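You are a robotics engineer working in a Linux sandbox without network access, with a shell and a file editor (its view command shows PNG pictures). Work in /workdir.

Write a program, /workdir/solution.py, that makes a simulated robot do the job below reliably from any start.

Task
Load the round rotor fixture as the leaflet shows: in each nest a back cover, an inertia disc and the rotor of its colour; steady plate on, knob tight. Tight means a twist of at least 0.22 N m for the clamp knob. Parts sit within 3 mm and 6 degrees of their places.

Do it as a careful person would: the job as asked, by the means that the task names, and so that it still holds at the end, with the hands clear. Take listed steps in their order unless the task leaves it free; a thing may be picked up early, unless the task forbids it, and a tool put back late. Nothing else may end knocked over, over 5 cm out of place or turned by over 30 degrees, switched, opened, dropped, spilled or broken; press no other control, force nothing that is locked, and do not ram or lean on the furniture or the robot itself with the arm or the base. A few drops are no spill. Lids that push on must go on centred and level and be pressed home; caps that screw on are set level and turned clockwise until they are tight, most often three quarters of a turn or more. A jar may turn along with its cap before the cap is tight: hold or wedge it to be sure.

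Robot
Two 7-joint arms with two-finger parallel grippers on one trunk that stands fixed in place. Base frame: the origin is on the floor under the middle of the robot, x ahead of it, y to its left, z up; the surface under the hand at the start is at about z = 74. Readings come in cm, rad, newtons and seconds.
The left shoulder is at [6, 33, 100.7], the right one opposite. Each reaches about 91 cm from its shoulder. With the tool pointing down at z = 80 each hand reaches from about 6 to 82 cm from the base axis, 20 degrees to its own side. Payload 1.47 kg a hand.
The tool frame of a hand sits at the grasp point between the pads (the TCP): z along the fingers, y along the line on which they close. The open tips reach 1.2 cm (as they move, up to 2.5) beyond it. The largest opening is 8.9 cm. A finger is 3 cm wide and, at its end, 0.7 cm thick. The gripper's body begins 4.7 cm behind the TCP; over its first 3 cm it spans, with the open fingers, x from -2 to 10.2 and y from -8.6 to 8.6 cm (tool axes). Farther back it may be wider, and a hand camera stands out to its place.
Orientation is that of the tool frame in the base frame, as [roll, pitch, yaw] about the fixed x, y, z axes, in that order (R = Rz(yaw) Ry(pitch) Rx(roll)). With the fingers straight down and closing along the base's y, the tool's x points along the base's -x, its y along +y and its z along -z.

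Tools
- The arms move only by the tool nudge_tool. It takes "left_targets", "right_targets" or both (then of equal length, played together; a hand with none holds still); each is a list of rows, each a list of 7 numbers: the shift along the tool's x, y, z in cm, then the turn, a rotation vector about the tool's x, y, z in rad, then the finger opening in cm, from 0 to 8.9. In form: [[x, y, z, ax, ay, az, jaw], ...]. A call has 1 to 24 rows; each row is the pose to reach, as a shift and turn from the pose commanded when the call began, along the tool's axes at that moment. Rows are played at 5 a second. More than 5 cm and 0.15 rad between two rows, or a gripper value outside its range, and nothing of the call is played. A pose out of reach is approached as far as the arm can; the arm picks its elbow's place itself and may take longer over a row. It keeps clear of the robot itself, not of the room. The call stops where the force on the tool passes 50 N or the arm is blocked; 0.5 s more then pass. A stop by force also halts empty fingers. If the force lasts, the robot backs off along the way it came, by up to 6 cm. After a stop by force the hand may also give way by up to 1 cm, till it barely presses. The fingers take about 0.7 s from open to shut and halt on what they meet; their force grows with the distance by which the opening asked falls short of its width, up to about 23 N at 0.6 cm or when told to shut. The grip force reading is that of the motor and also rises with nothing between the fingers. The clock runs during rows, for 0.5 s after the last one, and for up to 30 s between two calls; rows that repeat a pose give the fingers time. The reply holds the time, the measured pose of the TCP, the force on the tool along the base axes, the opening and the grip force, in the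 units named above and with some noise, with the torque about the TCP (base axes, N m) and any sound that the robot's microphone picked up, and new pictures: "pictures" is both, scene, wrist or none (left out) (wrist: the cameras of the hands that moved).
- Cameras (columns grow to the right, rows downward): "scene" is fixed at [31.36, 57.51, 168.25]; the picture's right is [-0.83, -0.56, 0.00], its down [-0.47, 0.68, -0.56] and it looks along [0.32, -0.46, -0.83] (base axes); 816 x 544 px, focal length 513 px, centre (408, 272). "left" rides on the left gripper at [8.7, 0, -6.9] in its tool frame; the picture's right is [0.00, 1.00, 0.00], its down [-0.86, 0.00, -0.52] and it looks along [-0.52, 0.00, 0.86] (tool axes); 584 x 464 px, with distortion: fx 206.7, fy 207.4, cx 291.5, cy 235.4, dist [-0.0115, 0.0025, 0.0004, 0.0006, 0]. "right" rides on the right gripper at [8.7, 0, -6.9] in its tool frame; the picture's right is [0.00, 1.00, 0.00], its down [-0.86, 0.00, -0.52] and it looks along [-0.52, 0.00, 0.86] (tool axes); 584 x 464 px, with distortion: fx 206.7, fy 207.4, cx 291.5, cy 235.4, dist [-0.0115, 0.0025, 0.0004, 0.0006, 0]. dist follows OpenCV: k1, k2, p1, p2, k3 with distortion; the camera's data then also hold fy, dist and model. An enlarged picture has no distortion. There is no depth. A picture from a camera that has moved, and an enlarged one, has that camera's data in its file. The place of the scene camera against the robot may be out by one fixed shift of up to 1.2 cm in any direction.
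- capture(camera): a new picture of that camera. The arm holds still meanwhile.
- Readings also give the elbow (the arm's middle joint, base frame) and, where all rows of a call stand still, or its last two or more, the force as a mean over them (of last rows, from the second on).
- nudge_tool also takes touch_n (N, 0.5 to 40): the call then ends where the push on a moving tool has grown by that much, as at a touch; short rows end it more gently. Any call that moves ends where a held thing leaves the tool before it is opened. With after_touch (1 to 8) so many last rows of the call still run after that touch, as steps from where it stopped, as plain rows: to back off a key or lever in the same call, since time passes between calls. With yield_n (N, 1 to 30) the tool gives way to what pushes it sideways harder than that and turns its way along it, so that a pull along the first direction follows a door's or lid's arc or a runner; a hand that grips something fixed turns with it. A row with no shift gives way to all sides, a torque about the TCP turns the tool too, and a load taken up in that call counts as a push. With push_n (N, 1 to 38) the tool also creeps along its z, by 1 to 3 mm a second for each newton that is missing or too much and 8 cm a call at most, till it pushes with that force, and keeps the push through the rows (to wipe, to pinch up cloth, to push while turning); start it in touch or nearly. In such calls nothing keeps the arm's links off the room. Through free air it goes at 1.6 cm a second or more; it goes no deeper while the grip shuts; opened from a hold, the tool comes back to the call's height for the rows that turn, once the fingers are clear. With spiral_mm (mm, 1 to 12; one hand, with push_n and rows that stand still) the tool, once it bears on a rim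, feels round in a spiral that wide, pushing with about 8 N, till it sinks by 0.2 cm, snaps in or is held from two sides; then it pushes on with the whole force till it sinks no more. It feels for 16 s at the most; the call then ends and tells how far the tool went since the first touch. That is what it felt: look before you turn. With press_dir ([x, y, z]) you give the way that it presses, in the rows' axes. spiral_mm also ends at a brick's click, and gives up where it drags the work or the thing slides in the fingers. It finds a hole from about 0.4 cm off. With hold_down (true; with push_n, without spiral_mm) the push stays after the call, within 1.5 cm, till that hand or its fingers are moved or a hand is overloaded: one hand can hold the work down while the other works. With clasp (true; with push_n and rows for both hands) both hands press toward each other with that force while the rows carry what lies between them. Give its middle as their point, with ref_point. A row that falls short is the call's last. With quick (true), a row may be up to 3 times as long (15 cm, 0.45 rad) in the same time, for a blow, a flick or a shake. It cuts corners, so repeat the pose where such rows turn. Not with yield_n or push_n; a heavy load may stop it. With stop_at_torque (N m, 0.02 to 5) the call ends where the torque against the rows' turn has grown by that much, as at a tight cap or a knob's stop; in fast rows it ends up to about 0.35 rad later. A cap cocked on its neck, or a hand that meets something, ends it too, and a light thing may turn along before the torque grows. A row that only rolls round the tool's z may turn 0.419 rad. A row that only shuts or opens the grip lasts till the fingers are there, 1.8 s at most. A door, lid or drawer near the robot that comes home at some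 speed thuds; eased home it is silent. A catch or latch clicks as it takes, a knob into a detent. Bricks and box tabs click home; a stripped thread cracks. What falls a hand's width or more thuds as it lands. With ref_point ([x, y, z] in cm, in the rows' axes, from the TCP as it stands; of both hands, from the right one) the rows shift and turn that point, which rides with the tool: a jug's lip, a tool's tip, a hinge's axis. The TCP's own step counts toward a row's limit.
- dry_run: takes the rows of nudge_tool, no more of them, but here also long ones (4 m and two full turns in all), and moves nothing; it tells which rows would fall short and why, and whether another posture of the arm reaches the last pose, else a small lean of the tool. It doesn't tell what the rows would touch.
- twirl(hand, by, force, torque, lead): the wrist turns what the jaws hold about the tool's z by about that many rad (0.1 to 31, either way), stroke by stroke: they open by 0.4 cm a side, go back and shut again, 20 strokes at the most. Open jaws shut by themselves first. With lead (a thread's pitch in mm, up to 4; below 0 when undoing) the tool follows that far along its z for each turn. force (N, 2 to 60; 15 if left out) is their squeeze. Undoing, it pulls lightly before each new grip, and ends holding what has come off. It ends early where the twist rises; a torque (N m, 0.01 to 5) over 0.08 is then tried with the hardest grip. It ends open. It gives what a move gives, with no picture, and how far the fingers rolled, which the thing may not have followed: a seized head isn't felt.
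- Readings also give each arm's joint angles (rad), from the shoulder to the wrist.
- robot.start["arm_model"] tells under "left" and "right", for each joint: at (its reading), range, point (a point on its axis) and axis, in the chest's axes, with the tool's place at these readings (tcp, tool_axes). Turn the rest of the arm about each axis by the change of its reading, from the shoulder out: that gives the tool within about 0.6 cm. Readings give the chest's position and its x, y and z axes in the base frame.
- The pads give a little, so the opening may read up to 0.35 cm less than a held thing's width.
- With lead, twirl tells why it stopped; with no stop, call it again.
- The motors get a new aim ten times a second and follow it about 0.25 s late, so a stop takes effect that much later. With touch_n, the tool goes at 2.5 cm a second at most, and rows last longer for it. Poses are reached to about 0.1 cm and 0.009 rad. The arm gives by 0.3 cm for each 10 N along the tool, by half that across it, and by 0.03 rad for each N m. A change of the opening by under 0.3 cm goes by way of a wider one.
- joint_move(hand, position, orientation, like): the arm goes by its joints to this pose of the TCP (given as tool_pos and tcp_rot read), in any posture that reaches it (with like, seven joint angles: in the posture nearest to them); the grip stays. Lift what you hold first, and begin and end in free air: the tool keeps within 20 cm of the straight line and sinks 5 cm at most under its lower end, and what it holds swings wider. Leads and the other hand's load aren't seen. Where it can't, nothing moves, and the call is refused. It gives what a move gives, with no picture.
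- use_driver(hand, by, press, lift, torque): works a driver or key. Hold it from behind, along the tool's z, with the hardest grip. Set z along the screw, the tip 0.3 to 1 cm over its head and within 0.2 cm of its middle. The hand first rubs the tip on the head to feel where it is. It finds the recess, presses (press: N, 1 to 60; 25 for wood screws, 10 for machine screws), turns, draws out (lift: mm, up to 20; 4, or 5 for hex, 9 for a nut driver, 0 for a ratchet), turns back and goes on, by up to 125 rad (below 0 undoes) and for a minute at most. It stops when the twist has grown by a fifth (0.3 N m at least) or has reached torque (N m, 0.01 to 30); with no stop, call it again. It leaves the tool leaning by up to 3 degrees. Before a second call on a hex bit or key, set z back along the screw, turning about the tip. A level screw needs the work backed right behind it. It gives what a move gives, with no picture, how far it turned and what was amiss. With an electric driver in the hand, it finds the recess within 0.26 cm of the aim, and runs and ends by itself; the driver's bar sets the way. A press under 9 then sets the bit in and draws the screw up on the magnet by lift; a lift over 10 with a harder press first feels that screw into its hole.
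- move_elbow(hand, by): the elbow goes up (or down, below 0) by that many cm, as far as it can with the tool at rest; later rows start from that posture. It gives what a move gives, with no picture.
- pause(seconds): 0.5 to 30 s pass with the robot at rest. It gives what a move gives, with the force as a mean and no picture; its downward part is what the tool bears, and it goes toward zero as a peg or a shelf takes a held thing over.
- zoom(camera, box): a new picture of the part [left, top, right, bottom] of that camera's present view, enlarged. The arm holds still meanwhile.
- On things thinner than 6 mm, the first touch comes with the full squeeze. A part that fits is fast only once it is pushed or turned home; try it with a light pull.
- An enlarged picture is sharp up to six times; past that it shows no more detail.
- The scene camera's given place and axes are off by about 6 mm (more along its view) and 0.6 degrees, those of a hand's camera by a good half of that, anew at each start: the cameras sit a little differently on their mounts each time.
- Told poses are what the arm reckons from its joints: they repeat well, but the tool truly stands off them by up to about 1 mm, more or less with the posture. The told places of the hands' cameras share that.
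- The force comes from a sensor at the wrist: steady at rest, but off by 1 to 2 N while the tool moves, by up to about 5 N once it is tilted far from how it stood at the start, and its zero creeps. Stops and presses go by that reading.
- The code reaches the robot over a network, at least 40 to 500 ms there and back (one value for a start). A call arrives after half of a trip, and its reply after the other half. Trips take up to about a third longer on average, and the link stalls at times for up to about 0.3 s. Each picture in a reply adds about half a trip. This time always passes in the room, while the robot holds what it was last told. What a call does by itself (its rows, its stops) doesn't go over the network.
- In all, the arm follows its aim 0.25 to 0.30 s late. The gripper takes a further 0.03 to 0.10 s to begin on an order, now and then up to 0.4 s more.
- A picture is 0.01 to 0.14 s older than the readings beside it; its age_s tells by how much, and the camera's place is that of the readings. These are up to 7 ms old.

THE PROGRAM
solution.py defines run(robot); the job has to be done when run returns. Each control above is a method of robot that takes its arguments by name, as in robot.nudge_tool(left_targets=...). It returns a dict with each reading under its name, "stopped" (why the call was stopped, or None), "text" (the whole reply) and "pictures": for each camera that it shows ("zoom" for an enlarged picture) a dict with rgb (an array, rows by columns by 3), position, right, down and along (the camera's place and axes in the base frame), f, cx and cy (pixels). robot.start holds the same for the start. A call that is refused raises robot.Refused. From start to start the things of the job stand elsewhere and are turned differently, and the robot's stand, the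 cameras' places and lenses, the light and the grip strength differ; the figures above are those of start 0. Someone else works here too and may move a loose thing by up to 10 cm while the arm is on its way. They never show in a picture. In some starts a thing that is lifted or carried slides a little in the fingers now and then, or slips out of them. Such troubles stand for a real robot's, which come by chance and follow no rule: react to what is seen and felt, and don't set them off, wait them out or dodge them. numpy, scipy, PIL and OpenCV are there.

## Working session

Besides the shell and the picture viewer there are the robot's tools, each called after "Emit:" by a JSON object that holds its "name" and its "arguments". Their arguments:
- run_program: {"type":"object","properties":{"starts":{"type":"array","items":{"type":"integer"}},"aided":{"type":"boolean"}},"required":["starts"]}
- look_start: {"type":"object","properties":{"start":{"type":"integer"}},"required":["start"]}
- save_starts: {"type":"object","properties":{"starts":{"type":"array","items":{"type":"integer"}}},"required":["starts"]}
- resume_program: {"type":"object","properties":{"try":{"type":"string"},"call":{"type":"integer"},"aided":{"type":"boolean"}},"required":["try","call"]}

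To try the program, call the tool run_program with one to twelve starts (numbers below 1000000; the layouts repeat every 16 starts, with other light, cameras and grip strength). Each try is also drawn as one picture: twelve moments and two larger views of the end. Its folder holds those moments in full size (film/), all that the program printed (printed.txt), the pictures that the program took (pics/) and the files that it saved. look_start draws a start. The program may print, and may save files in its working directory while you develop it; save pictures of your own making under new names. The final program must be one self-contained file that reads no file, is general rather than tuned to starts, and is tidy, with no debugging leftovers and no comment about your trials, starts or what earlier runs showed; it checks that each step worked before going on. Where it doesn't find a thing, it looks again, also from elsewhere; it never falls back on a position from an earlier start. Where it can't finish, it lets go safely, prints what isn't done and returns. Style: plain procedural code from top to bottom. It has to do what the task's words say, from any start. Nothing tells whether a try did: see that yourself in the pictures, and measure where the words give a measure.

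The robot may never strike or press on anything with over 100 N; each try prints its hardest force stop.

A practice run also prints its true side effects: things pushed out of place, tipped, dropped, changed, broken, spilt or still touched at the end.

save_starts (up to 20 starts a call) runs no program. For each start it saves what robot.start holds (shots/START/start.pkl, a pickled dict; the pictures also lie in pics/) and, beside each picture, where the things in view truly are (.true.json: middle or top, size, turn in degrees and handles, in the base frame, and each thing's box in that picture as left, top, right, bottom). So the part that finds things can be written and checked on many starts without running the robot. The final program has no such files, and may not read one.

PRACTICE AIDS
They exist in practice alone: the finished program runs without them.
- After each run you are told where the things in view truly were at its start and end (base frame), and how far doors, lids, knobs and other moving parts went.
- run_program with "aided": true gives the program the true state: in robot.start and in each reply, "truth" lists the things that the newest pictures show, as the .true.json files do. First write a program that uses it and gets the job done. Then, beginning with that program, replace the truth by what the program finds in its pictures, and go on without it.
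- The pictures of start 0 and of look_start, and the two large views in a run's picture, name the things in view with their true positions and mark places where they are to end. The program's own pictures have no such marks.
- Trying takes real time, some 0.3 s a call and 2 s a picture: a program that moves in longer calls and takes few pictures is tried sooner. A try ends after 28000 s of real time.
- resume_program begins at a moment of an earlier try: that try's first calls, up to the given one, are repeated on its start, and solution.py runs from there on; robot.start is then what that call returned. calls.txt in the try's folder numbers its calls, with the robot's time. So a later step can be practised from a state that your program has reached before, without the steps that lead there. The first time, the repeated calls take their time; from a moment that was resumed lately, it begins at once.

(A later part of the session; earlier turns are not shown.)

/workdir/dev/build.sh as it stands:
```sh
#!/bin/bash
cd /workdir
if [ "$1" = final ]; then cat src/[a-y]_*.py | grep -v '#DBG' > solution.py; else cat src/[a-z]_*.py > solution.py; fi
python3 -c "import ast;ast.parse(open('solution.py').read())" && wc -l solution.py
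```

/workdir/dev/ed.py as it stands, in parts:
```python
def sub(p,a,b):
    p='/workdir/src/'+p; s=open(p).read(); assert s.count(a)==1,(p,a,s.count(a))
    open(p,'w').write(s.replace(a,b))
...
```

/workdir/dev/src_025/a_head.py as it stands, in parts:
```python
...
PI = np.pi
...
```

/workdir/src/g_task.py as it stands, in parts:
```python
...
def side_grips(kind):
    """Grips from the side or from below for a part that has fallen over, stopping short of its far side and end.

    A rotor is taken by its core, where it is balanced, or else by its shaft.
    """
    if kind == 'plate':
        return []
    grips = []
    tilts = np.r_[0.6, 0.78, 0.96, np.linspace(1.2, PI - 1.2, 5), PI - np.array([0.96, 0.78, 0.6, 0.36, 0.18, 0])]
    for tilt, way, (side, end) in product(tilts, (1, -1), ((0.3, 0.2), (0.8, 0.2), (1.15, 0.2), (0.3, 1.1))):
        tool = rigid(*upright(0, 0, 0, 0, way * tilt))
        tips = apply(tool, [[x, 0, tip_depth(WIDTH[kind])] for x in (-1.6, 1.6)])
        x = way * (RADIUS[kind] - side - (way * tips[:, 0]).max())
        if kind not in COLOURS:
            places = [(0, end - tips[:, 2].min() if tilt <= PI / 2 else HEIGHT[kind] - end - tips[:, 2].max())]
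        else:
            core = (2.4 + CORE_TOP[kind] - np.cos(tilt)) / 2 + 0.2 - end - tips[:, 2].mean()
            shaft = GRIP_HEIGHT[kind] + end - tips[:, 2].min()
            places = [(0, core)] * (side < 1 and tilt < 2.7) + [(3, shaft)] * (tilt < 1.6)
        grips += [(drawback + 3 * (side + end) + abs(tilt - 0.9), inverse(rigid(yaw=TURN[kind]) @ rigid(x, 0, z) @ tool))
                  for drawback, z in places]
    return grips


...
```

```bash
cd /workdir; cat src/f_find.py src/z_debug.py; cat dev/drops.py dev/ed.py; cat /tmp/t.py; cat dev/t_cover.py
```

```text
# Taking stock

FLAT = (1, 1, 0.02, 1e-3, 1e-3, 0.3)
LOOSE = (1, 1, 1, 0.3, 0.3, 0.3)
HELD = (0.5, 0.5, 0.5, 0.006, 0.006, 0.1)
LOOKOUTS = ((49, 32, 118, PI / 2), (42, 14, 116, 2.2), (52, 12, 114, -PI / 2), (55, 20, 105, 0.5))
ROUND_VIEWS = ((2, -0.3), (0.7, 0.3), (-0.8, 0.3), (-2.2, 0))


def lookout(hand, index):
    x, y, z, yaw = LOOKOUTS[index]
    return upright(x, y * SIDE[hand], z, yaw * SIDE[hand], 0.5 if abs(yaw) < 1 else 0)


def viewpoint(hand, point, height, roll, tilt):
    """A pose in reach from which the hand's camera looks down at a point."""
    yaw = bearing(hand, point) + roll * SIDE[hand]
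    pose = upright(*(point + (0.3 * height - 4.3 - (height + 4) * tilt) * toward(yaw) + height * UP), yaw, tilt)
    nearer = between(pose, np.r_[lookout(hand, 1)[:2], pose[2:]], 1, 1)
    return next((p for p in [pose, *nearer] if spare_reach(hand, p) > 2), nearer[-1])


def work_area(hand):
    near, far = sorted((-16 * SIDE[hand], 64 * SIDE[hand]))
    return np.array([[22, near], [86, far]])


def overview(robot, hand, area):
    return look(robot, hand, block(*area.T.ravel(), room['table'], room['table']), zoom=3)


def looks_right(view, match):
    """False for a rotor whose band has another colour, and for a knob whose supposed top is not plain."""
    kind, frame = match['kind'], match['frame']
    eye = apply(inverse(frame), view['camera'][:3, 3])
    if kind == 'knob' and eye[2] > 0.3 * np.linalg.norm(eye):
        rings = np.stack([arc(2.4 * UP, radius, EITHER, 12)[:, :3] for radius in (0.2, 0.75, 1.3)])
        inner, middle, outer = np.log(sample(view['image'], project(view, apply(frame, rings))) @ BRIGHT + 12)
        return np.median(abs(middle - (inner + outer) / 2)) < 0.2
    if kind in COLOURS:
        band = np.stack([arc(z * UP, 0.6, EITHER, 5, facing(eye, 1)[0], 0.5)[:, :3] for z in (8.8, 9.1, 9.4)])
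        red, green, blue = np.median(sample(view['image'], project(view, apply(frame, band))), axis=(0, 1))
        return kind == ('blue' if blue > red else 'yellow' if green - blue > red - green else 'red')
    return True


def guesses_near(view, kind, frame, within):
    middle = middle_of(kind, frame)[:2]
    return scan(view, kind, rigid(*-middle) @ frame, middle - within, middle + within, 0.2 if within < 1.5 else 0.4, 1)


def refind(view, kind, frame, within, slack=FLAT):
    """The best match of a thing near a frame, lying as it does there; None if there is no good one."""
    matches = [fit(view, kind, guess, slack, 0.3) for guess in guesses_near(view, kind, frame, within)]
    return next((m for m in matches if m['quality'] > 0.55 and looks_right(view, m)), None)


def fallen_poses(kind):
    """The poses in which a part that fell is looked for."""
    poses = rests(kind) + [rigid(yaw=PI) @ rest for rest in rests(kind) if abs(rest[2, 2]) < 0.5 and kind != 'disc']
    return poses + [rigid(z=0.4)] * (kind in COLOURS)


def loosely(view, kind, guess):
    """The match of a part that may lean or lie on something else; None if there is no good one."""
    match = fit(view, kind, guess, FLAT, 0.4)
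    if match['quality'] < 0.7:
        middle = rigid(*middle_of(kind, guess))
        leans = [rigid()] + [rigid(0, 0, 0, *0.4 * toward(k * PI / 3)) for k in range(6)]
        loose = max((fit(view, kind, middle @ lean @ inverse(middle) @ guess, LOOSE, 0.5) for lean in leans),
                    key=lambda m: m['quality'])
        match = loose if loose['quality'] > match['quality'] + 0.1 else match
    return match if match['quality'] > 0.5 and looks_right(view, match) else None


def recognise(view, kind, frame, within):
    """The best match of a part near a frame, whether it lies as it does there or in another way."""
    base = rigid(*middle_of(kind, frame)[:2], points_at(kind, frame)[:, 2].min())
    matches = []
    for start in [frame] + [base @ rest for rest in fallen_poses(kind)]:
        matches += filter(None, [loosely(view, kind, guess) for guess in guesses_near(view, kind, start, within)])
        if kind != 'knob' and any(m['quality'] > 0.85 for m in matches):
            break
    return max(matches, key=lambda m: m['support'] + 4 * (m is matches[0]), default=None)


def detect(view, kind, rest, area):
    matches = [refind(view, kind, guess, 0.7) for guess in scan(view, kind, rest, *area, 0.5, 7)]
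    return sorted(filter(None, matches), key=lambda m: -m['quality'])


def find_fixture(robot):
    for index in range(len(LOOKOUTS)):
        for hand in hands:
            if not move(robot, hand, [lookout(hand, index)]):
                continue
            view = overview(robot, hand, work_area(hand))
            hands[hand]['overview'] = view
            found = detect(view, 'fixture', rigid(z=room['table'] + PLATTER_HEIGHT), [[42, -22], [76, 22]])
            move(robot, hand, [lookout(hand, 0)])
            if found:
                room['fixture'] = found[0]['frame']
                return
    raise RuntimeError('the fixture was not found')


def calibrate(robot, hand):
    """Learn how the hand's camera really sits, and where the fixture is, from views all round it."""
    state = hands[hand]
    centre = room['fixture'][:3, 3]
    views = [state['overview']]
    for roll, tilt in ROUND_VIEWS:
        if travel(robot, hand, viewpoint(hand, centre, 21, roll, tilt)):
            views.append(look(robot, hand, drum(10.5, 0, 0) + centre))
    sightings = [(view, refind(view, 'fixture', room['fixture'], 2, (1, 1, 1, 0.03, 0.03, 0.1))) for view in views]
    sightings = [(view, match) for view, match in sightings if match]
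    if len(sightings) < 4:
        raise RuntimeError(f'the {hand} camera does not see the nests')
    state['mount'], state['fixture'], error = solve_mount(sightings, state['mount'], room['fixture'])
    say('calibrated', hand, len(sightings), state['mount'][:3, 3], state['fixture'][:3, 3], heading(state['fixture']), error)  #DBG
    if error > 1:
        raise RuntimeError(f'the views of the {hand} camera do not agree')
    state['overview']['camera'] = state['overview']['tool'] @ state['mount']


def map_table(views):
    """Note where the table top is, and how high the leaflet that leans back behind the fixture may be."""
    grid = np.stack(np.meshgrid(*map(np.arange, MAP_SHAPE), indexing='ij'), axis=-1) * CELL + MAP_CORNER
    ground = np.dstack([grid, np.full(MAP_SHAPE, room['table'])])
    table, seen = np.zeros((2,) + MAP_SHAPE, bool)
    for view in views:
        places = project(view, ground)
        in_sight = sample(view['hidden'], places, 1) == 0
        blueness = np.log(sample(view['image'], places) + 12) @ -WARM
        usual = np.median(blueness[in_sight & (abs(grid[..., 0] - 50) < 20) & (abs(grid[..., 1]) < 50)])
        table |= in_sight & (abs(blueness - usual) < 0.17)
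        seen |= in_sight
    table |= (abs(apply(inverse(room['fixture']), ground)[..., :2]) < 12).all(axis=-1)
    table = cv2.medianBlur(table.astype(np.uint8), 5)
    disc = cv2.getStructuringElement(cv2.MORPH_ELLIPSE, (45, 45))
    room['top'] = cv2.morphologyEx(table, cv2.MORPH_CLOSE, disc) > 0
    covered = (widened((~room['top']).astype(np.uint8), 2.5) > table) & (grid[..., 0] > room['fixture'][0, 3])
    depth = np.cumsum(covered & seen, axis=0) * CELL * covered
    room['backdrop'] = (room['table'] + np.minimum(1.4 * depth, 27)).astype(np.float32)


def loose_things(kind):
    return [t for t in things if t['kind'] == kind and not t['home']]


def missing(kind):
    return sum(t['kind'] == kind for t in things) < COUNT[kind]


def forget(*gone):
    things[:] = [t for t in things if all(t is not g for g in gone)]


def remember(kind, frame, quality=1, home=False):
    """Put a sighting into the list of things, in place of an earlier one of the same thing."""
    middle = middle_of(kind, frame)
    forget(*[t for t in loose_things(kind) if apart(middle_of(kind, t['frame']), middle) < 1.5])
    things.append({'kind': kind, 'frame': frame, 'quality': quality, 'home': home})


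def take_stock(view, area):
    """List what stands upright on the table, and in the holder."""
    view = hiding(view, solids_at('fixture', room['fixture']))
    found = [match for kind in ('holder', *PARTS)
             for match in detect(view, kind, rigid(z=room['table'] + (0.6 if kind in COLOURS else 0)), area)]
    taken = []
    for match in sorted(found, key=lambda m: -m['quality']):
        kind, place = match['kind'], match['frame'][:3, 3]
        rivals = [m for m in taken if 'holder' not in (kind, m['kind']) and apart(m['frame'][:, 3], place) < 3]
        if (match['quality'] > (0.6 if kind == 'holder' else 0.66) and room['top'][tuple(cells(place))]
                and not rivals and sum(m['kind'] == kind for m in taken) < COUNT.get(kind, 1)):
            taken.append(match)
            remember(kind, match['frame'], match['quality'])
            say('  seen', kind, place, '%.0f' % np.degrees(heading(match['frame'])), 'q %.2f' % match['quality'])  #DBG


def is_new(view, match):
    """False for a match that is only another sight of a listed part, or that lies under the table."""
    middle = middle_of(match['kind'], match['frame'])
    twins = [middle_of(t['kind'], t['frame']) for t in things if t['kind'] == match['kind']]
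    gaps = [apart(project(view, middle), project(view, twin)) / pixels_per_cm(view, middle) for twin in twins]
    return min(gaps, default=9) > 0.8 and middle[2] > room['table'] - 0.5


def spread(a, b):
    """How far apart the middles of two matches are."""
    return np.linalg.norm(middle_of(a['kind'], a['frame']) - middle_of(b['kind'], b['frame']))


def hunt(view, kind, area):
    """What may be a fallen part, on the table or on the fixture and in any pose; the likeliest first."""
    centre = room['fixture'][:3, 3]
    on_fixture = centre[:2] + [[-12], [12]]
    levels = [(room['table'], area), (centre[2], on_fixture), (centre[2] + HEIGHT['cover'], on_fixture)]
    levels += [(centre[2] + POST_SHOULDER + 2, on_fixture)] * (kind in ('plate', 'knob'))
    found = []
    for (level, box), rest in product(levels, fallen_poses(kind)):
        for rough in scan(view, kind, rigid(z=level) @ rest, *box, 0.5, 7):
            found += [loosely(view, kind, guess) for guess in guesses_near(view, kind, rough, 0.7)]
    found = sorted((m for m in found if m and is_new(view, m)), key=lambda m: -m['support'])
    return [m for k, m in enumerate(found) if all(spread(m, better) > 1.5 for better in found[:k])]


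def examine(robot, hand, kind, frame, without=None):
    """Look from close by at a part that should lie in a frame. Gives its match, or None."""
    points = points_at(kind, frame)
    view = unobstructed(look(robot, hand, points, 1.4), points, without)
    match = recognise(view, kind, frame, 1.2)
    show(view, 'pick ' + kind, [match], frame)  #DBG
    return match if match and (without or is_new(view, match)) else None


def confirm(robot, hand, kind, frame):
    """Go and see whether a part really lies in a frame, and list it if two views from close by agree."""
    heights = widened(height_map(), 1.5)
    body = np.concatenate(gripper_solids(8.9))
    middle = middle_of(kind, frame)
    top = (points_at(kind, frame)[:, 2].max() - middle[2]) / 2
    sightings, misses = [], 0
    for roll in (0.4, -1.2, 1.9, -2.3):
        poses = [viewpoint(hand, middle, top + height, roll, 0.2) for height in (10, 14, 19, 24)]
        pose = next((p for p in poses if clearance(heights, arm_points(hand, p, body)) > 1.5), None)
        if pose is None or not travel(robot, hand, pose):
            continue
        match = examine(robot, hand, kind, frame)
        if match and match['quality'] > 0.6:
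            if any(spread(match, earlier) < 0.7 for earlier in sightings):
                match = max(sightings + [match], key=lambda m: m['support'])
                remember(kind, match['frame'], match['quality'])
                return
            sightings.append(match)
        else:
            misses += 1
        if misses > 1 + len(sightings):
            return


def search(robot, kind, first):
    """Look below a hand, then at the table and the fixture from many sides, till no part of a kind is missing."""
    other = 'right' if first == 'left' else 'left'
    below, centre = np.r_[hands[first]['aim'][:2], room['fixture'][2, 3]], room['fixture'][:3, 3]
    near = [(first, viewpoint(first, point, 22, *way), point[:2] + [[-16], [16]])
            for point, way in zip((below, below, centre, centre), ROUND_VIEWS[1::2] + ROUND_VIEWS[::2])]
    wide = [(hand, lookout(hand, index), work_area(hand)) for index in range(len(LOOKOUTS)) for hand in (first, other)]
    leads = []
    for hand, pose, area in near[:1] + wide[:2] + near[1:] + wide[2:]:
        set_jaws(robot, hand, 8.9)
        if not travel(robot, hand, pose):
            continue
        view = overview(robot, hand, area)
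        take_stock(view, area)
        fresh = hunt(view, kind, area) if missing(kind) else []
        leads += fresh
        for match in fresh[:4]:
            show(view, 'hunt ' + kind, [match], match['frame'])  #DBG
            if missing(kind) and sum(lead['support'] for lead in leads if spread(lead, match) < 1.2) > 45:
                leads = [lead for lead in leads if spread(lead, match) >= 1.2]
                confirm(robot, hand, kind, match['frame'])
        if not missing(kind):
            return


import pickle, time, traceback
np.set_printoptions(precision=3, suppress=True, linewidth=200)
VIEWS = []
JOINTS = []
TRUTH = [None]
TRACE = open('trace.txt', 'w')
def say(*a):
    print('%.0f' % readings.get('time', 0), *a, file=TRACE, flush=True)
def log_view(hand, pictures, tool):
    import copy
    pictures = [dict(p, rgb=cv2.imencode('.jpg', p['rgb'], [cv2.IMWRITE_JPEG_QUALITY, 97, cv2.IMWRITE_JPEG_SAMPLING_FACTOR, cv2.IMWRITE_JPEG_SAMPLING_FACTOR_444])[1]) for p in pictures]
    entry = dict(hand=hand, pics=pictures, tool=tool, mount=hands[hand]['mount'], gap=hands[hand]['gap'], load=copy.deepcopy(hands[hand]['load']),
                 things=copy.deepcopy(things), time=readings['time'], fixture=room.get('fixture'), table=room['table'], shows=[], n=len(VIEWS), truth=TRUTH[0])
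    VIEWS.append(entry)
    return entry
def show(view, tag, matches, guess):
    for m in matches:
        view['log']['shows'].append((tag, m and m['kind'], m and m['frame'], guess, m and m['quality']))
        if m is None:
            say('  #%d' % view['log']['n'], tag, 'NOT FOUND'); continue
        f = nearest_alike(m['kind'], m['frame'], guess); d = inverse(guess) @ f
        err = ''
        if view['log']['truth'] and m['kind'] in HEIGHT:
            mid = apply(f, HEIGHT[m['kind']] / 2 * UP)
            word = {'cover': 'cover', 'disc': 'disc', 'knob': 'knob', 'plate': 'plate'}.get(m['kind'], m['kind'])
            c = [np.array(t['centre']) for t in view['log']['truth'] if word in t['name'] and 'centre' in t]
            if c: err = 'ERR %s' % (mid - min(c, key=lambda p: np.linalg.norm(p - mid))).round(2)
        say('  #%d' % view['log']['n'], tag, 'q %.2f' % m['quality'], 'at', f[:3, 3].round(2), 'off', d[:3, 3].round(2), Rotation.from_matrix(d[:3, :3]).as_rotvec(), err)
plain_run = run
CALLS = [0]
STATES = {}
def checkpoint():
    import copy
    STATES[CALLS[0]] = copy.deepcopy(dict(hands={h: {k: v for k, v in s.items() if k not in ('overview', 'lens')} for h, s in hands.items()}, things=things))
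    say('checkpoint', CALLS[0])
class Spy:
    def __init__(self, robot): self.r = robot
    def __getattr__(self, name):
        f = getattr(self.r, name)
        if name in ('start', 'Refused'): return f
        def g(**k):
            CALLS[0] += 1
            reply = f(**k)
            if name == 'zoom': TRUTH[0] = reply.get('truth')
            return reply
        return g
def run(robot):
    try:
        plain_run(Spy(robot))
    except Exception:
        traceback.print_exc(); traceback.print_exc(file=TRACE)
    pickle.dump(dict(views=VIEWS, room=room, things=things, states=STATES, joints=JOINTS, lens={h: s.get('lens') for h, s in hands.items()}), open('log.pkl', 'wb'))
    TRACE.close()
    T = open('trace.txt').read().split('\n')
    print(len(VIEWS), 'views;', sum('=== plan' in l for l in T), 'plans;', sum('press' in l for l in T), 'presses;', sum('STOP' in l for l in T), 'stops;', sum('NOT FOUND' in l for l in T), 'not found')

# dev only: open the fingers on the way, to practise the recovery
import random
RNG = random.Random()
DROPS = {}
plain_go, plain_ready = go, get_ready
def get_ready(robot):
    seed = int(abs(robot.start['left_tool_pos'][0] * 1000 + robot.start['right_tool_pos'][2] * 77))
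    RNG.seed(seed + DROP_SEED)
    for kind, chance, low, high in DROP_PLAN:
        if RNG.random() < chance:
            DROPS[RNG.choice(COLOURS) if kind == 'rotor' else kind] = [RNG.randrange(3) if kind in ('cover', 'disc') else 0, RNG.uniform(low, high)]
    say('drops planned', DROPS)
    plain_ready(robot)
def go(robot, hand, goal):
    state = hands[hand]
    kind = state['load'] and state['load']['kind']
    if kind not in DROPS or apart(goal, room['fixture'][:, 3]) > 10:
        return plain_go(robot, hand, goal)
    DROPS[kind][0] -= 1
    if DROPS[kind][0] >= 0:
        return plain_go(robot, hand, goal)
    share = DROPS.pop(kind)[1]
    corners = [state['aim']] + route(hand, goal)
    poses = np.concatenate([between(a, b, 2.5, 0.14) for a, b in zip(corners, corners[1:])])
    k = min(int(share * len(poses)), len(poses) - 1)
    if k > 10: move(robot, hand, poses[:k - 10], 2.6, 0.145)
    batch = list(poses[max(k - 10, 0):k + 3])
    batch += [batch[-1]] * 2
    shifts = [inverse(rigid(*state['aim'])) @ rigid(*pose) for pose in batch]
    rows = [np.r_[s[:3, 3], Rotation.from_matrix(s[:3, :3]).as_rotvec(), 0 if j < min(k, 10) - 1 else state["load"]["width"] + 0.7].tolist() for j, s in enumerate(shifts)]
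    note(robot.nudge_tool(**{hand + '_targets': rows}))
    say('NOTE dropped', kind, 'share %.2f' % share, 'at', (rigid(*poses[k]) @ state['load']['frame'])[:3, 3].round(1), 'fixture', room['fixture'][:3, 3].round(1))
    state['aim'] = measured(hand)
    set_jaws(robot, hand, 0)
    return False
plain_load, plain_search = load_part, search
def load_part(robot, kind, nest):
    try:
        plain_load(robot, kind, nest)
    except RuntimeError as e:
        say('NOTE FAILED', kind, e); print('FAILED', kind, e)
        if kind in ('cover', 'disc'): raise
        if kind == 'plate': raise
SEARCHES = {}
def search(robot, kind, hand):
    robot.pause(seconds=3)
    for t in robot.capture(camera='scene')['truth']:
        if kind in t['name'] and 'centre' in t:
            say('NOTE truth', t['name'], t['centre'], 'yaw', t['yaw'], 'tilt', t['tilt'])
            if t['centre'][2] < 73 or t['centre'][0] < 21: raise RuntimeError('gone from the table')
            if kind == 'plate' and t['tilt'] > 120: raise RuntimeError('flipped')
    plain_search(robot, kind, hand)
    if missing(kind):
        SEARCHES[kind] = SEARCHES.get(kind, 0) + 1
        if SEARCHES[kind] > 0: raise RuntimeError('not found in one whole search')
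def sub(p,a,b):
    p='/workdir/src/'+p; s=open(p).read(); assert s.count(a)==1,(p,a,s.count(a))
    open(p,'w').write(s.replace(a,b))
def span(p,a,b,new):
    p='/workdir/src/'+p; s=open(p).read(); i=s.index(a); j=s.index(b,i) if b else len(s)
    open(p,'w').write(s[:i]+new+s[j:])
import sys; sys.path.insert(0,'dev')
from lv import *
for run,n in (('028_start46',38),('028_start49',38),('028_start52',39),('028_start52',49),('028_start52',68),('028_start44',34),('026_start33',37)):
    L=load(run); v=L['views'][n]; room.update(L['room']); room['bad poses']=[]
    S=L['states'][min(L['states'])]
    for h in hands: hands[h].update(S['hands'][h])
    things[:]=v['things']; tag,kind,frame,g,q=v['shows'][0]
    t=time.time(); ways=sorted(ways_to_take({'kind':kind,'frame':frame},COLOURS.index(kind),margins()),key=lambda w:w[0])
    print(run,kind,len(ways),'ways %.1fs'%(time.time()-t))
    for c,h,p,g,d in ways[:2]: print('   %.1f'%c,h,p,'direct',d,'width',width(kind,g),'theta %.2f'%np.arccos(-g[2,2]),g[0,2].round(2))
"""how often does no grip fit a rotor that has rolled against something"""
import sys; sys.path.insert(0,'/workdir/dev')
from lv import *
import lv
rng=np.random.default_rng(0)
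def setup(run,kind):
    L=load(run); room.update(L['room']); room['bad poses']=[]
    for call,S in sorted(L['states'].items()):
        if sum(t['home'] for t in S['things'])==6+COLOURS.index(kind): break
    for h in hands: hands[h].update(S['hands'][h])
    things[:]=[t for t in S['things'] if t['kind']!=kind]
    return L
def rolled(kind):
    H=height_map()
    while True:
        c=room['fixture'][:2,3]+rng.uniform(-24,24,2)
        f=rigid(*c,room['table'],yaw=rng.uniform(0,2*PI))@rests(kind)[0]
        pts=np.r_[drum(0.4,0,2.4),drum(.6,6,12.5),drum(1.4,2.4,CORE_TOP[kind])]
        free=lambda f: clearance(H,apply(f,pts))>-0.1
        if not free(f): continue
        d=np.cross(f[:3,2],UP)*rng.choice([-1,1])
        for s in range(100):
            g=rigid(*0.15*d)@f
            if not free(g): return f
            f=g
if __name__=='__main__':
    N=0; bad=[]; nd=0
    for run in ('026_start32','026_start34','026_start39','026_start41'):
        for kind in COLOURS:
            L=setup(run,kind); hs=margins()
            im=cv2.cvtColor(((height_map()-room['table'])*30).clip(0,255).astype(np.uint8),cv2.COLOR_GRAY2RGB)
            for k in range(5):
                f=rolled(kind); ways=ways_to_take({'kind':kind,'frame':f},COLOURS.index(kind),hs)
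                N+=1; nd+=any(w[4] for w in ways)
                col=(255,0,0) if not ways else (0,255,0) if any(w[4] for w in ways) else (255,255,0)
                for u in cells(points_at(kind,f)): im[u[0],u[1]]=col
                if not ways: bad.append((run,kind,f))
            ims=globals().setdefault('IMS',[]); ims.append(im[60:340,160:460][::-1,::-1])
    print(N,'poses; direct',nd,'none',len(bad)); sheet(IMS,4,(330,308))
```

```bash
cd /workdir; python3 - <<'E'
import sys; sys.path.insert(0,'dev')
from ed import *
sub('g_task.py',"    tilts = np.r_[0.6, 0.78, 0.96, np.linspace(1.2, PI - 1.2, 5), PI - np.array([0.96, 0.78, 0.6, 0.36, 0.18, 0])]\n",
"    tilts = [0.6, 0.78, 0.96, 1.2, 1.39, PI / 2] + [PI - tilt for tilt in (1.39, 1.2, 0.96, 0.78, 0.6, 0.36, 0.18, 0)]\n")
E
dev/build.sh; head -30 dev/lv.py; python3 /tmp/t.py; time python3 dev/t_cover.py
```

```text
1546 solution.py
"""load all sources; helpers for logs"""
import pickle, glob, time, sys
for _f in sorted(glob.glob('/workdir/src/[a-y]_*.py')): exec(open(_f).read())
np.set_printoptions(precision=3,suppress=True,linewidth=170)
def say(*a): print(*a)
def show(*a): pass
def checkpoint(): pass
readings['chest position']=np.array([0,0,100.7])
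def load(run):
    f=glob.glob(f'/workdir/runs/{run}*/log.pkl')
    assert len(f)==1,f
    return pickle.load(open(f[0],'rb'))
def view_of(L,n,mount=None):
    v=L['views'][n]
    pics=[dict(p,rgb=cv2.imdecode(p['rgb'],1)) for p in v['pics']]
    view=make_view(pics,v['tool'],v['mount'] if mount is None else mount)
    things[:]=v['things']; room.update(L['room'])
    view['v']=v
    return hiding(view,[apply(v['tool'],s) for s in gripper_solids(v['gap'])[:-1]])
def picture(view,dim=True):
    im=(255*(view['image']/255).clip(0,1)**.7).astype(np.uint8).copy()
    if dim:
        c,_=cv2.findContours(view['hidden'],cv2.RETR_LIST,cv2.CHAIN_APPROX_NONE); cv2.drawContours(im,c,-1,(255,0,255),1)
    return im
def draw(view,kind,frame,im,col=(0,255,0)):
    for u in project(view,expected_edges(view,kind,frame)[0]):
        if abs(u).max()<1e4: cv2.circle(im,tuple(np.round(u).astype(int).tolist()),1,col,-1)
    return im
def sheet(ims,cols,size=None,out='/tmp/a.png'):
    size=size or ims[0].shape[1::-1]
028_start46 yellow 13 ways 2.1s
   27.0 right [60.704 -7.579 80.589  3.412 -0.269  1.437] direct False width 2.84 theta 1.94 0.93
   27.3 right [60.701 -8.006 80.676  3.439 -0.499  1.364] direct False width 2.84 theta 2.18 0.82
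028_start49 yellow 33 ways 2.2s
   22.1 right [ 62.713 -13.076  79.194   3.181  -0.009  -0.911] direct False width 2.84 theta 1.57 -1.0
   22.3 right [ 62.93  -13.371  79.443   3.182   0.171  -0.904] direct False width 2.84 theta 1.75 -0.98
028_start52 yellow 17 ways 1.6s
   24.9 right [61.004 -8.03  79.938  3.142 -0.611  1.679] direct False width 2.84 theta 2.18 0.82
   25.0 right [61.034 -8.31  79.863  3.142 -0.791  1.679] direct False width 2.84 theta 2.36 0.7
028_start52 blue 61 ways 1.8s
   5.6 right [ 57.9   -14.045  78.054   3.418  -0.315  -1.597] direct True width 2.84 theta 0.96 -0.82
   5.8 right [ 57.88  -13.754  78.06    3.44   -0.488  -1.652] direct True width 2.84 theta 0.78 -0.7
028_start52 blue 59 ways 2.0s
   5.9 right [ 59.114 -13.788  77.964   3.503  -0.26   -1.61 ] direct True width 2.84 theta 0.96 -0.82
   6.2 right [ 59.566 -13.899  78.547   3.246  -0.295  -1.458] direct True width 2.84 theta 0.96 -0.82
028_start44 yellow 25 ways 1.4s
   7.5 left [61.239 10.152 79.98   3.258 -0.639 -1.717] direct True width 1.2 theta 0.96 -0.82
   7.7 left [61.258 10.313 79.9    3.278 -0.817 -1.747] direct True width 1.2 theta 0.78 -0.7
026_start33 yellow 3 ways 0.9s
   13.9 left [79.94  -0.475 77.493  3.631 -0.569 -1.945] direct True width 1.2 theta 0.96 -0.82
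   14.7 left [79.986 -0.315 77.421  3.699 -0.725 -2.058] direct True width 1.2 theta 0.78 -0.7
60 poses; direct 48 none 4
real	1m38.508s
user	1m38.522s
sys	0m0.132s
```

```bash
cd /workdir; dev/build.sh; cat >> solution.py <<'E'

DROP_SEED=5
DROP_PLAN=[('rotor',1,0.7,0.98),('rotor',0.7,0.7,0.98)]
E
cat dev/drops.py >> solution.py; python3 -c "import ast;ast.parse(open('solution.py').read())"; cat dev/events.py
```

```text
1546 solution.py
import sys,glob,re
for f in sorted(sum([glob.glob(f'/workdir/runs/{r}*/trace.txt') for r in sys.argv[1:]],[]),key=lambda f:(f.split('/')[3][:3],int(f.split('start')[1].split('/')[0]))):
    T=open(f).read().split('\n'); print('==',f.split('/')[3],'carries',sum('gripped' in l for l in T),'end',T[-2].split()[0])
    last=None
    for l in T:
        if 'gripped' in l: last=l.split()
        t=l.split()[0] if l else ''
        m=re.search(r'held (\w+) q ([\d.]+) at \[(.*?)\] off \[(.*?)\] \[(.*?)\]',l)
        if m:
            off=list(map(float,m[4].split())); rot=list(map(float,m[5].split()))
            if (max(map(abs,off))>.22 or max(map(abs,rot[:2]))>.03 or float(m[2])<.6): print('   slide',l[:170])
        elif 'STOP' in l: print('   ',last and last[2],last and int(t)-int(last[0]),'s after grip:',l.replace('; the commanded pose is now the measured one','')[:230])
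        elif any(k in l for k in ('NOT FOUND','NO ROUTE','astray','Error','press','NOTE')): print('   ',l[:170])
```

Emit:
{"name": "run_program", "arguments": {"starts": [43,46,49,52,54,55,56,57], "aided": true}}

```text
start 43: the program ran to its end; ended at 1552 s after 590 calls; force stops 0; side effects: none; picture: runs/029_start43/film.png
truly, at the start (base frame, cm): small back cover middle [72.6, 22.5, 74.9], turned 7.0 degrees; small inertia disc middle [60.2, 21.0, 74.7], turned 178.0 degrees; red banded short rotor middle [61.1, -31.0, 80.8], turned -100.0 degrees; small back cover middle [50.5, 23.1, 74.9], turned -122.0 degrees; small inertia disc middle [64.9, 28.9, 74.7], turned -88.0 degrees; yellow banded short rotor middle [63.2, -19.2, 80.8], turned -100.0 degrees; small back cover middle [56.4, 38.2, 74.9], turned -78.0 degrees; small inertia disc middle [65.3, 40.2, 74.7], turned -44.0 degrees; blue banded short rotor middle [62.1, -25.1, 80.8], turned -100.0 degrees; steady plate middle [64.4, -45.1, 75.1], turned -158.0 degrees; clamp knob middle [50.5, -18.3, 75.2], turned 7.0 degrees
truly, at the end (base frame, cm): small back cover middle [65.1, 0.5, 77.5], turned 0.0 degrees; small inertia disc middle [55.3, -5.2, 78.6], turned 104.0 degrees; red banded short rotor middle [55.3, 6.2, 83.2], turned -133.0 degrees; small back cover middle [55.3, 6.2, 77.5], turned 30.0 degrees; small inertia disc middle [55.3, 6.2, 78.6], turned 0.0 degrees; yellow banded short rotor middle [65.1, 0.5, 83.2], turned -108.0 degrees; small back cover middle [55.3, -5.2, 77.5], turned 150.0 degrees; small inertia disc middle [65.2, 0.6, 78.6], turned -71.0 degrees; blue banded short rotor middle [55.3, -5.2, 83.2], turned -74.0 degrees;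 steady plate middle [60.1, 0.6, 87.9], turned -90.0 degrees; clamp knob middle [58.5, 0.5, 90.2], turned -16.0 degrees
The fixture is loaded and the knob is tight.
80 views; 16 plans; 0 presses; 3 stops; 1 not found

start 46: the program ran to its end; ended at 821 s after 339 calls; force stops 0; side effects: none; picture: runs/029_start46/film.png
truly, at the start (base frame, cm): small back cover middle [44.2, 17.5, 74.9], turned -108.0 degrees; small inertia disc middle [75.9, -3.2, 74.7], turned -90.0 degrees; red banded short rotor middle [66.2, -34.6, 80.8], turned -70.0 degrees; small back cover middle [59.6, 21.9, 74.9], turned -135.0 degrees; small inertia disc middle [68.7, 20.4, 74.7], turned 95.0 degrees; yellow banded short rotor middle [62.1, -23.4, 80.8], turned -70.0 degrees; small back cover middle [65.4, 41.5, 74.9], turned 26.0 degrees; small inertia disc middle [61.3, 33.2, 74.7], turned 58.0 degrees; blue banded short rotor middle [64.1, -29.0, 80.8], turned -70.0 degrees; steady plate middle [34.8, -8.1, 75.1], turned 12.0 degrees; clamp knob middle [48.5, -49.5, 75.2], turned 33.0 degrees; short rotor holder middle [64.1, -29.0, 75.4], turned -70.0 degrees
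truly, at the end (base frame, cm): small back cover middle [55.2, 6.2, 77.5], turned 30.0 degrees; small inertia disc middle [55.2, -5.3, 78.6], turned -113.0 degrees; red banded short rotor middle [55.2, 6.2, 83.2], turned 5.0 degrees; small back cover middle [55.2, -5.3, 77.5], turned 150.0 degrees; small inertia disc middle [55.3, 6.2, 78.6], turned -165.0 degrees; yellow banded short rotor middle [65.2, 0.6, 83.2], turned -40.0 degrees; small back cover middle [65.2, 0.5, 77.5], turned 0.0 degrees; small inertia disc middle [65.2, 0.6, 78.6], turned 89.0 degrees; blue banded short rotor middle [55.2, -5.2, 83.2], turned -39.0 degrees; steady plate middle [57.7, 2.0, 87.9], turned 30.0 degrees; clamp knob middle [58.5, 0.5, 90.2], turned 74.0 degrees
The fixture is loaded and the knob is tight.
53 views; 15 plans; 1 presses; 0 stops; 1 not found

start 49: the program ran to its end; ended at 1036 s after 384 calls; force stops 0; side effects: pf rotor red is still touched; picture: runs/029_start49/film.png
truly, at the start (base frame, cm): small back cover middle [57.2, 14.2, 74.9], turned -102.0 degrees; small inertia disc middle [39.6, 3.9, 74.7], turned 141.0 degrees; red banded short rotor middle [65.7, -41.0, 80.8], turned -104.0 degrees; small back cover middle [42.4, 14.3, 74.9], turned -84.0 degrees; small inertia disc middle [67.9, 21.2, 74.7], turned -87.0 degrees; yellow banded short rotor middle [68.6, -29.4, 80.8], turned -104.0 degrees; small back cover middle [38.9, 39.5, 74.9], turned -162.0 degrees; small inertia disc middle [63.3, 38.2, 74.7], turned 128.0 degrees; blue banded short rotor middle [67.1, -35.2, 80.8], turned -104.0 degrees; steady plate middle [44.3, -38.5, 75.1], turned -119.0 degrees; clamp knob middle [43.4, -17.6, 75.2], turned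 -68.0 degrees; short rotor holder middle [67.1, -35.2, 75.4], turned -104.0 degrees
truly, at the end (base frame, cm): small back cover middle [55.2, -10.3, 77.5], turned 150.0 degrees; small inertia disc middle [55.3, -10.3, 78.6], turned 98.0 degrees; red banded short rotor middle [18.8, 15.5, 74.5], turned 147.0 degrees; small back cover middle [55.3, 1.2, 77.5], turned 30.0 degrees; small inertia disc middle [55.3, 1.2, 78.6], turned 12.0 degrees; yellow banded short rotor middle [65.1, -4.5, 83.2], turned -106.0 degrees; small back cover middle [65.1, -4.5, 77.5], turned 180.0 degrees; small inertia disc middle [65.2, -4.5, 78.6], turned 105.0 degrees; blue banded short rotor middle [55.3, -10.3, 83.2], turned -69.0 degrees; steady plate middle [60.2, -4.4, 87.9], turned -90.0 degrees; clamp knob middle [58.5, -4.5, 90.2], turned -108.0 degrees
FAILED red gone from the table
The fixture is loaded and the knob is tight.
59 views; 14 plans; 0 presses; 0 stops; 2 not found

start 52: the program ran to its end; ended at 791 s after 358 calls; force stops 0; side effects: none; picture: runs/029_start52/film.png
truly, at the start (base frame, cm): small back cover middle [52.2, 18.3, 74.9], turned -62.0 degrees; small inertia disc middle [64.2, 17.7, 74.7], turned -61.0 degrees; red banded short rotor middle [70.2, -34.1, 80.8], turned -88.0 degrees; small back cover middle [68.3, 27.1, 74.9], turned -148.0 degrees; small inertia disc middle [71.9, 18.1, 74.7], turned -59.0 degrees; yellow banded short rotor middle [69.7, -22.1, 80.8], turned -88.0 degrees; small back cover middle [51.7, 43.1, 74.9], turned 128.0 degrees; small inertia disc middle [54.4, 32.9, 74.7], turned -17.0 degrees; blue banded short rotor middle [70.0, -28.1, 80.8], turned -88.0 degrees; steady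 plate middle [34.4, -25.7, 75.1], turned 127.0 degrees; clamp knob middle [54.2, -42.6, 75.2], turned 173.0 degrees
truly, at the end (base frame, cm): small back cover middle [55.2, -5.1, 77.5], turned -120.0 degrees; small inertia disc middle [55.3, -5.2, 78.6], turned -90.0 degrees; red banded short rotor middle [55.3, 6.3, 83.2], turned 120.0 degrees; small back cover middle [55.3, 6.2, 77.5], turned -60.0 degrees; small inertia disc middle [55.2, 6.3, 78.6], turned 50.0 degrees; yellow banded short rotor middle [65.2, 0.5, 83.2], turned -102.0 degrees; small back cover middle [65.1, 0.5, 77.5], turned 90.0 degrees; small inertia disc middle [65.2, 0.5, 78.6], turned 13.0 degrees; blue banded short rotor middle [55.2, -5.2, 83.2], turned 39.0 degrees; steady plate middle [57.6, -0.9, 87.9], turned 150.0 degrees; clamp knob middle [58.5, 0.5, 90.2], turned -149.0 degrees
The fixture is loaded and the knob is tight.
55 views; 15 plans; 0 presses; 2 stops; 1 not found

start 54: the program ran to its end; ended at 914 s after 337 calls; force stops 0; side effects: none; picture: runs/029_start54/film.png
truly, at the start (base frame, cm): small back cover middle [54.0, 13.2, 74.9], turned -92.0 degrees; small inertia disc middle [67.6, 14.6, 74.7], turned -59.0 degrees; red banded short rotor middle [73.7, -38.7, 80.8], turned -103.0 degrees; small back cover middle [54.8, 23.9, 74.9], turned 113.0 degrees; small inertia disc middle [66.5, 27.3, 74.7], turned -97.0 degrees; yellow banded short rotor middle [76.4, -27.0, 80.8], turned -103.0 degrees; small back cover middle [72.4, 38.4, 74.9], turned -176.0 degrees; small inertia disc middle [49.4, 39.2, 74.7], turned 154.0 degrees; blue banded short rotor middle [75.0, -32.9, 80.8], turned -103.0 degrees; steady plate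 middle [55.2, -24.9, 75.1], turned 106.0 degrees; clamp knob middle [56.1, -49.9, 75.2], turned -138.0 degrees
truly, at the end (base frame, cm): small back cover middle [70.2, -4.5, 77.5], turned 180.0 degrees; small inertia disc middle [60.2, -10.2, 78.6], turned -128.0 degrees; red banded short rotor middle [60.1, 1.2, 83.2], turned -123.0 degrees; small back cover middle [60.2, -10.1, 77.5], turned -30.0 degrees; small inertia disc middle [60.2, 1.2, 78.6], turned 0.0 degrees; yellow banded short rotor middle [70.2, -4.5, 83.2], turned -103.0 degrees; small back cover middle [60.2, 1.2, 77.5], turned -60.0 degrees; small inertia disc middle [70.2, -4.5, 78.6], turned 79.0 degrees; blue banded short rotor middle [60.2, -10.2, 83.2], turned 57.0 degrees; steady plate middle [62.6, -5.9, 87.9], turned 150.0 degrees; clamp knob middle [63.5, -4.5, 90.2], turned -104.0 degrees
The fixture is loaded and the knob is tight.
52 views; 13 plans; 0 presses; 0 stops; 0 not found

start 55: the program ran to its end; ended at 993 s after 371 calls; force stops 0; side effects: none; picture: runs/029_start55/film.png
truly, at the start (base frame, cm): small back cover middle [54.4, 9.2, 74.9], turned 22.0 degrees; small inertia disc middle [74.3, 12.3, 74.7], turned -162.0 degrees; red banded short rotor middle [67.2, -38.1, 80.8], turned -70.0 degrees; small back cover middle [63.9, 8.9, 74.9], turned -65.0 degrees; small inertia disc middle [66.1, 20.6, 74.7], turned -70.0 degrees; yellow banded short rotor middle [63.1, -26.8, 80.8], turned -70.0 degrees; small back cover middle [63.7, 30.6, 74.9], turned 16.0 degrees; small inertia disc middle [42.1, 28.3, 74.7], turned -139.0 degrees; blue banded short rotor middle [65.2, -32.4, 80.8], turned -70.0 degrees; steady plate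 middle [40.5, -31.5, 75.1], turned 54.0 degrees; clamp knob middle [69.8, -49.1, 75.2], turned 30.0 degrees
truly, at the end (base frame, cm): small back cover middle [70.0, -9.5, 77.5], turned 0.0 degrees; small inertia disc middle [60.3, -15.3, 78.6], turned -125.0 degrees; red banded short rotor middle [60.2, -3.8, 83.2], turned -36.0 degrees; small back cover middle [60.3, -15.2, 77.5], turned -120.0 degrees; small inertia disc middle [60.3, -3.8, 78.6], turned 35.0 degrees; yellow banded short rotor middle [70.0, -9.4, 83.2], turned -56.0 degrees; small back cover middle [60.3, -3.8, 77.5], turned 120.0 degrees; small inertia disc middle [70.0, -9.5, 78.6], turned -166.0 degrees; blue banded short rotor middle [60.3, -15.3, 83.2], turned -63.0 degrees; steady plate middle [62.7, -11.0, 87.9], turned 150.0 degrees; clamp knob middle [63.5, -9.5, 90.2], turned 20.0 degrees
The fixture is loaded and the knob is tight.
55 views; 15 plans; 1 presses; 1 stops; 0 not found

start 56: the program ran to its end; ended at 1222 s after 350 calls; force stops 0; side effects: none; picture: runs/029_start56/film.png
truly, at the start (base frame, cm): small back cover middle [51.7, 13.6, 74.9], turned -92.0 degrees; small inertia disc middle [45.7, -10.8, 74.7], turned 175.0 degrees; red banded short rotor middle [76.0, -35.3, 80.8], turned -70.0 degrees; small back cover middle [66.2, 13.9, 74.9], turned -130.0 degrees; small inertia disc middle [74.4, 25.3, 74.7], turned -119.0 degrees; yellow banded short rotor middle [71.9, -24.0, 80.8], turned -70.0 degrees; small back cover middle [59.4, 32.2, 74.9], turned -100.0 degrees; small inertia disc middle [77.2, 34.1, 74.7], turned 170.0 degrees; blue banded short rotor middle [74.0, -29.6, 80.8], turned -70.0 degrees; steady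 plate middle [44.9, -25.9, 75.1], turned 68.0 degrees; clamp knob middle [59.8, -20.6, 75.2], turned -92.0 degrees; terminal holder middle [62.0, 81.0, 74.7], turned -90.0 degrees; blue wound tooth middle [57.6, 93.1, 77.5], turned -180.0 degrees; red wound tooth middle [64.0, 93.1, 77.5], turned -180.0 degrees; yellow wound tooth middle [57.6, 97.5, 77.5], turned -180.0 degrees
truly, at the end (base frame, cm): small back cover middle [70.2, -4.5, 77.5], turned -90.0 degrees; small inertia disc middle [70.2, -4.5, 78.6], turned 175.0 degrees; red banded short rotor middle [76.1, -35.3, 80.8], turned -71.0 degrees; small back cover middle [60.2, -10.2, 77.5], turned 150.0 degrees; small inertia disc middle [60.2, 1.2, 78.6], turned -20.0 degrees; yellow banded short rotor middle [70.2, -4.5, 83.2], turned -27.0 degrees; small back cover middle [60.2, 1.2, 77.5], turned 30.0 degrees; small inertia disc middle [60.2, -10.3, 78.6], turned 8.0 degrees; blue banded short rotor middle [74.0, -29.6, 80.8], turned -70.0 degrees; steady plate middle [62.7, -5.9, 87.9], turned 150.0 degrees; clamp knob middle [63.5, -4.5, 90.2], turned -16.0 degrees
FAILED red a part would not go in
FAILED blue a part would not go in
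The fixture is loaded and the knob is tight.
47 views; 51 plans; 0 presses; 1 stops; 1 not found

start 57: the program ran to its end; ended at 937 s after 386 calls; force stops 0; side effects: none; picture: runs/029_start57/film.png
truly, at the start (base frame, cm): small back cover middle [67.6, 15.5, 74.9], turned -60.0 degrees; small inertia disc middle [69.1, 25.8, 74.7], turned -122.0 degrees; red banded short rotor middle [64.5, -33.4, 80.8], turned -80.0 degrees; small back cover middle [46.4, 22.0, 74.9], turned -81.0 degrees; small inertia disc middle [56.9, 12.2, 74.7], turned 106.0 degrees; yellow banded short rotor middle [62.3, -21.6, 80.8], turned -80.0 degrees; small back cover middle [59.3, 35.4, 74.9], turned 175.0 degrees; small inertia disc middle [34.3, 22.7, 74.7], turned -148.0 degrees; blue banded short rotor middle [63.4, -27.5, 80.8], turned -80.0 degrees; steady plate middle [42.4, -27.1, 75.1], turned 165.0 degrees; clamp knob middle [60.3, -42.4, 75.2], turned 20.0 degrees
truly, at the end (base frame, cm): small back cover middle [55.2, -10.3, 77.5], turned -119.0 degrees; small inertia disc middle [55.2, 1.1, 78.6], turned -30.0 degrees; red banded short rotor middle [55.2, 1.1, 83.2], turned 10.0 degrees; small back cover middle [55.2, 1.2, 77.5], turned 30.0 degrees; small inertia disc middle [65.1, -4.5, 78.6], turned 30.0 degrees; yellow banded short rotor middle [65.1, -4.5, 83.2], turned 29.0 degrees; small back cover middle [65.1, -4.5, 77.5], turned 180.0 degrees; small inertia disc middle [55.2, -10.3, 78.6], turned 135.0 degrees; blue banded short rotor middle [55.2, -10.3, 83.2], turned -53.0 degrees; steady plate middle [60.2, -4.5, 87.9], turned -90.0 degrees; clamp knob middle [58.5, -4.5, 90.2], turned 23.0 degrees
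The fixture is loaded and the knob is tight.
61 views; 14 plans; 2 presses; 0 stops; 0 not found
```

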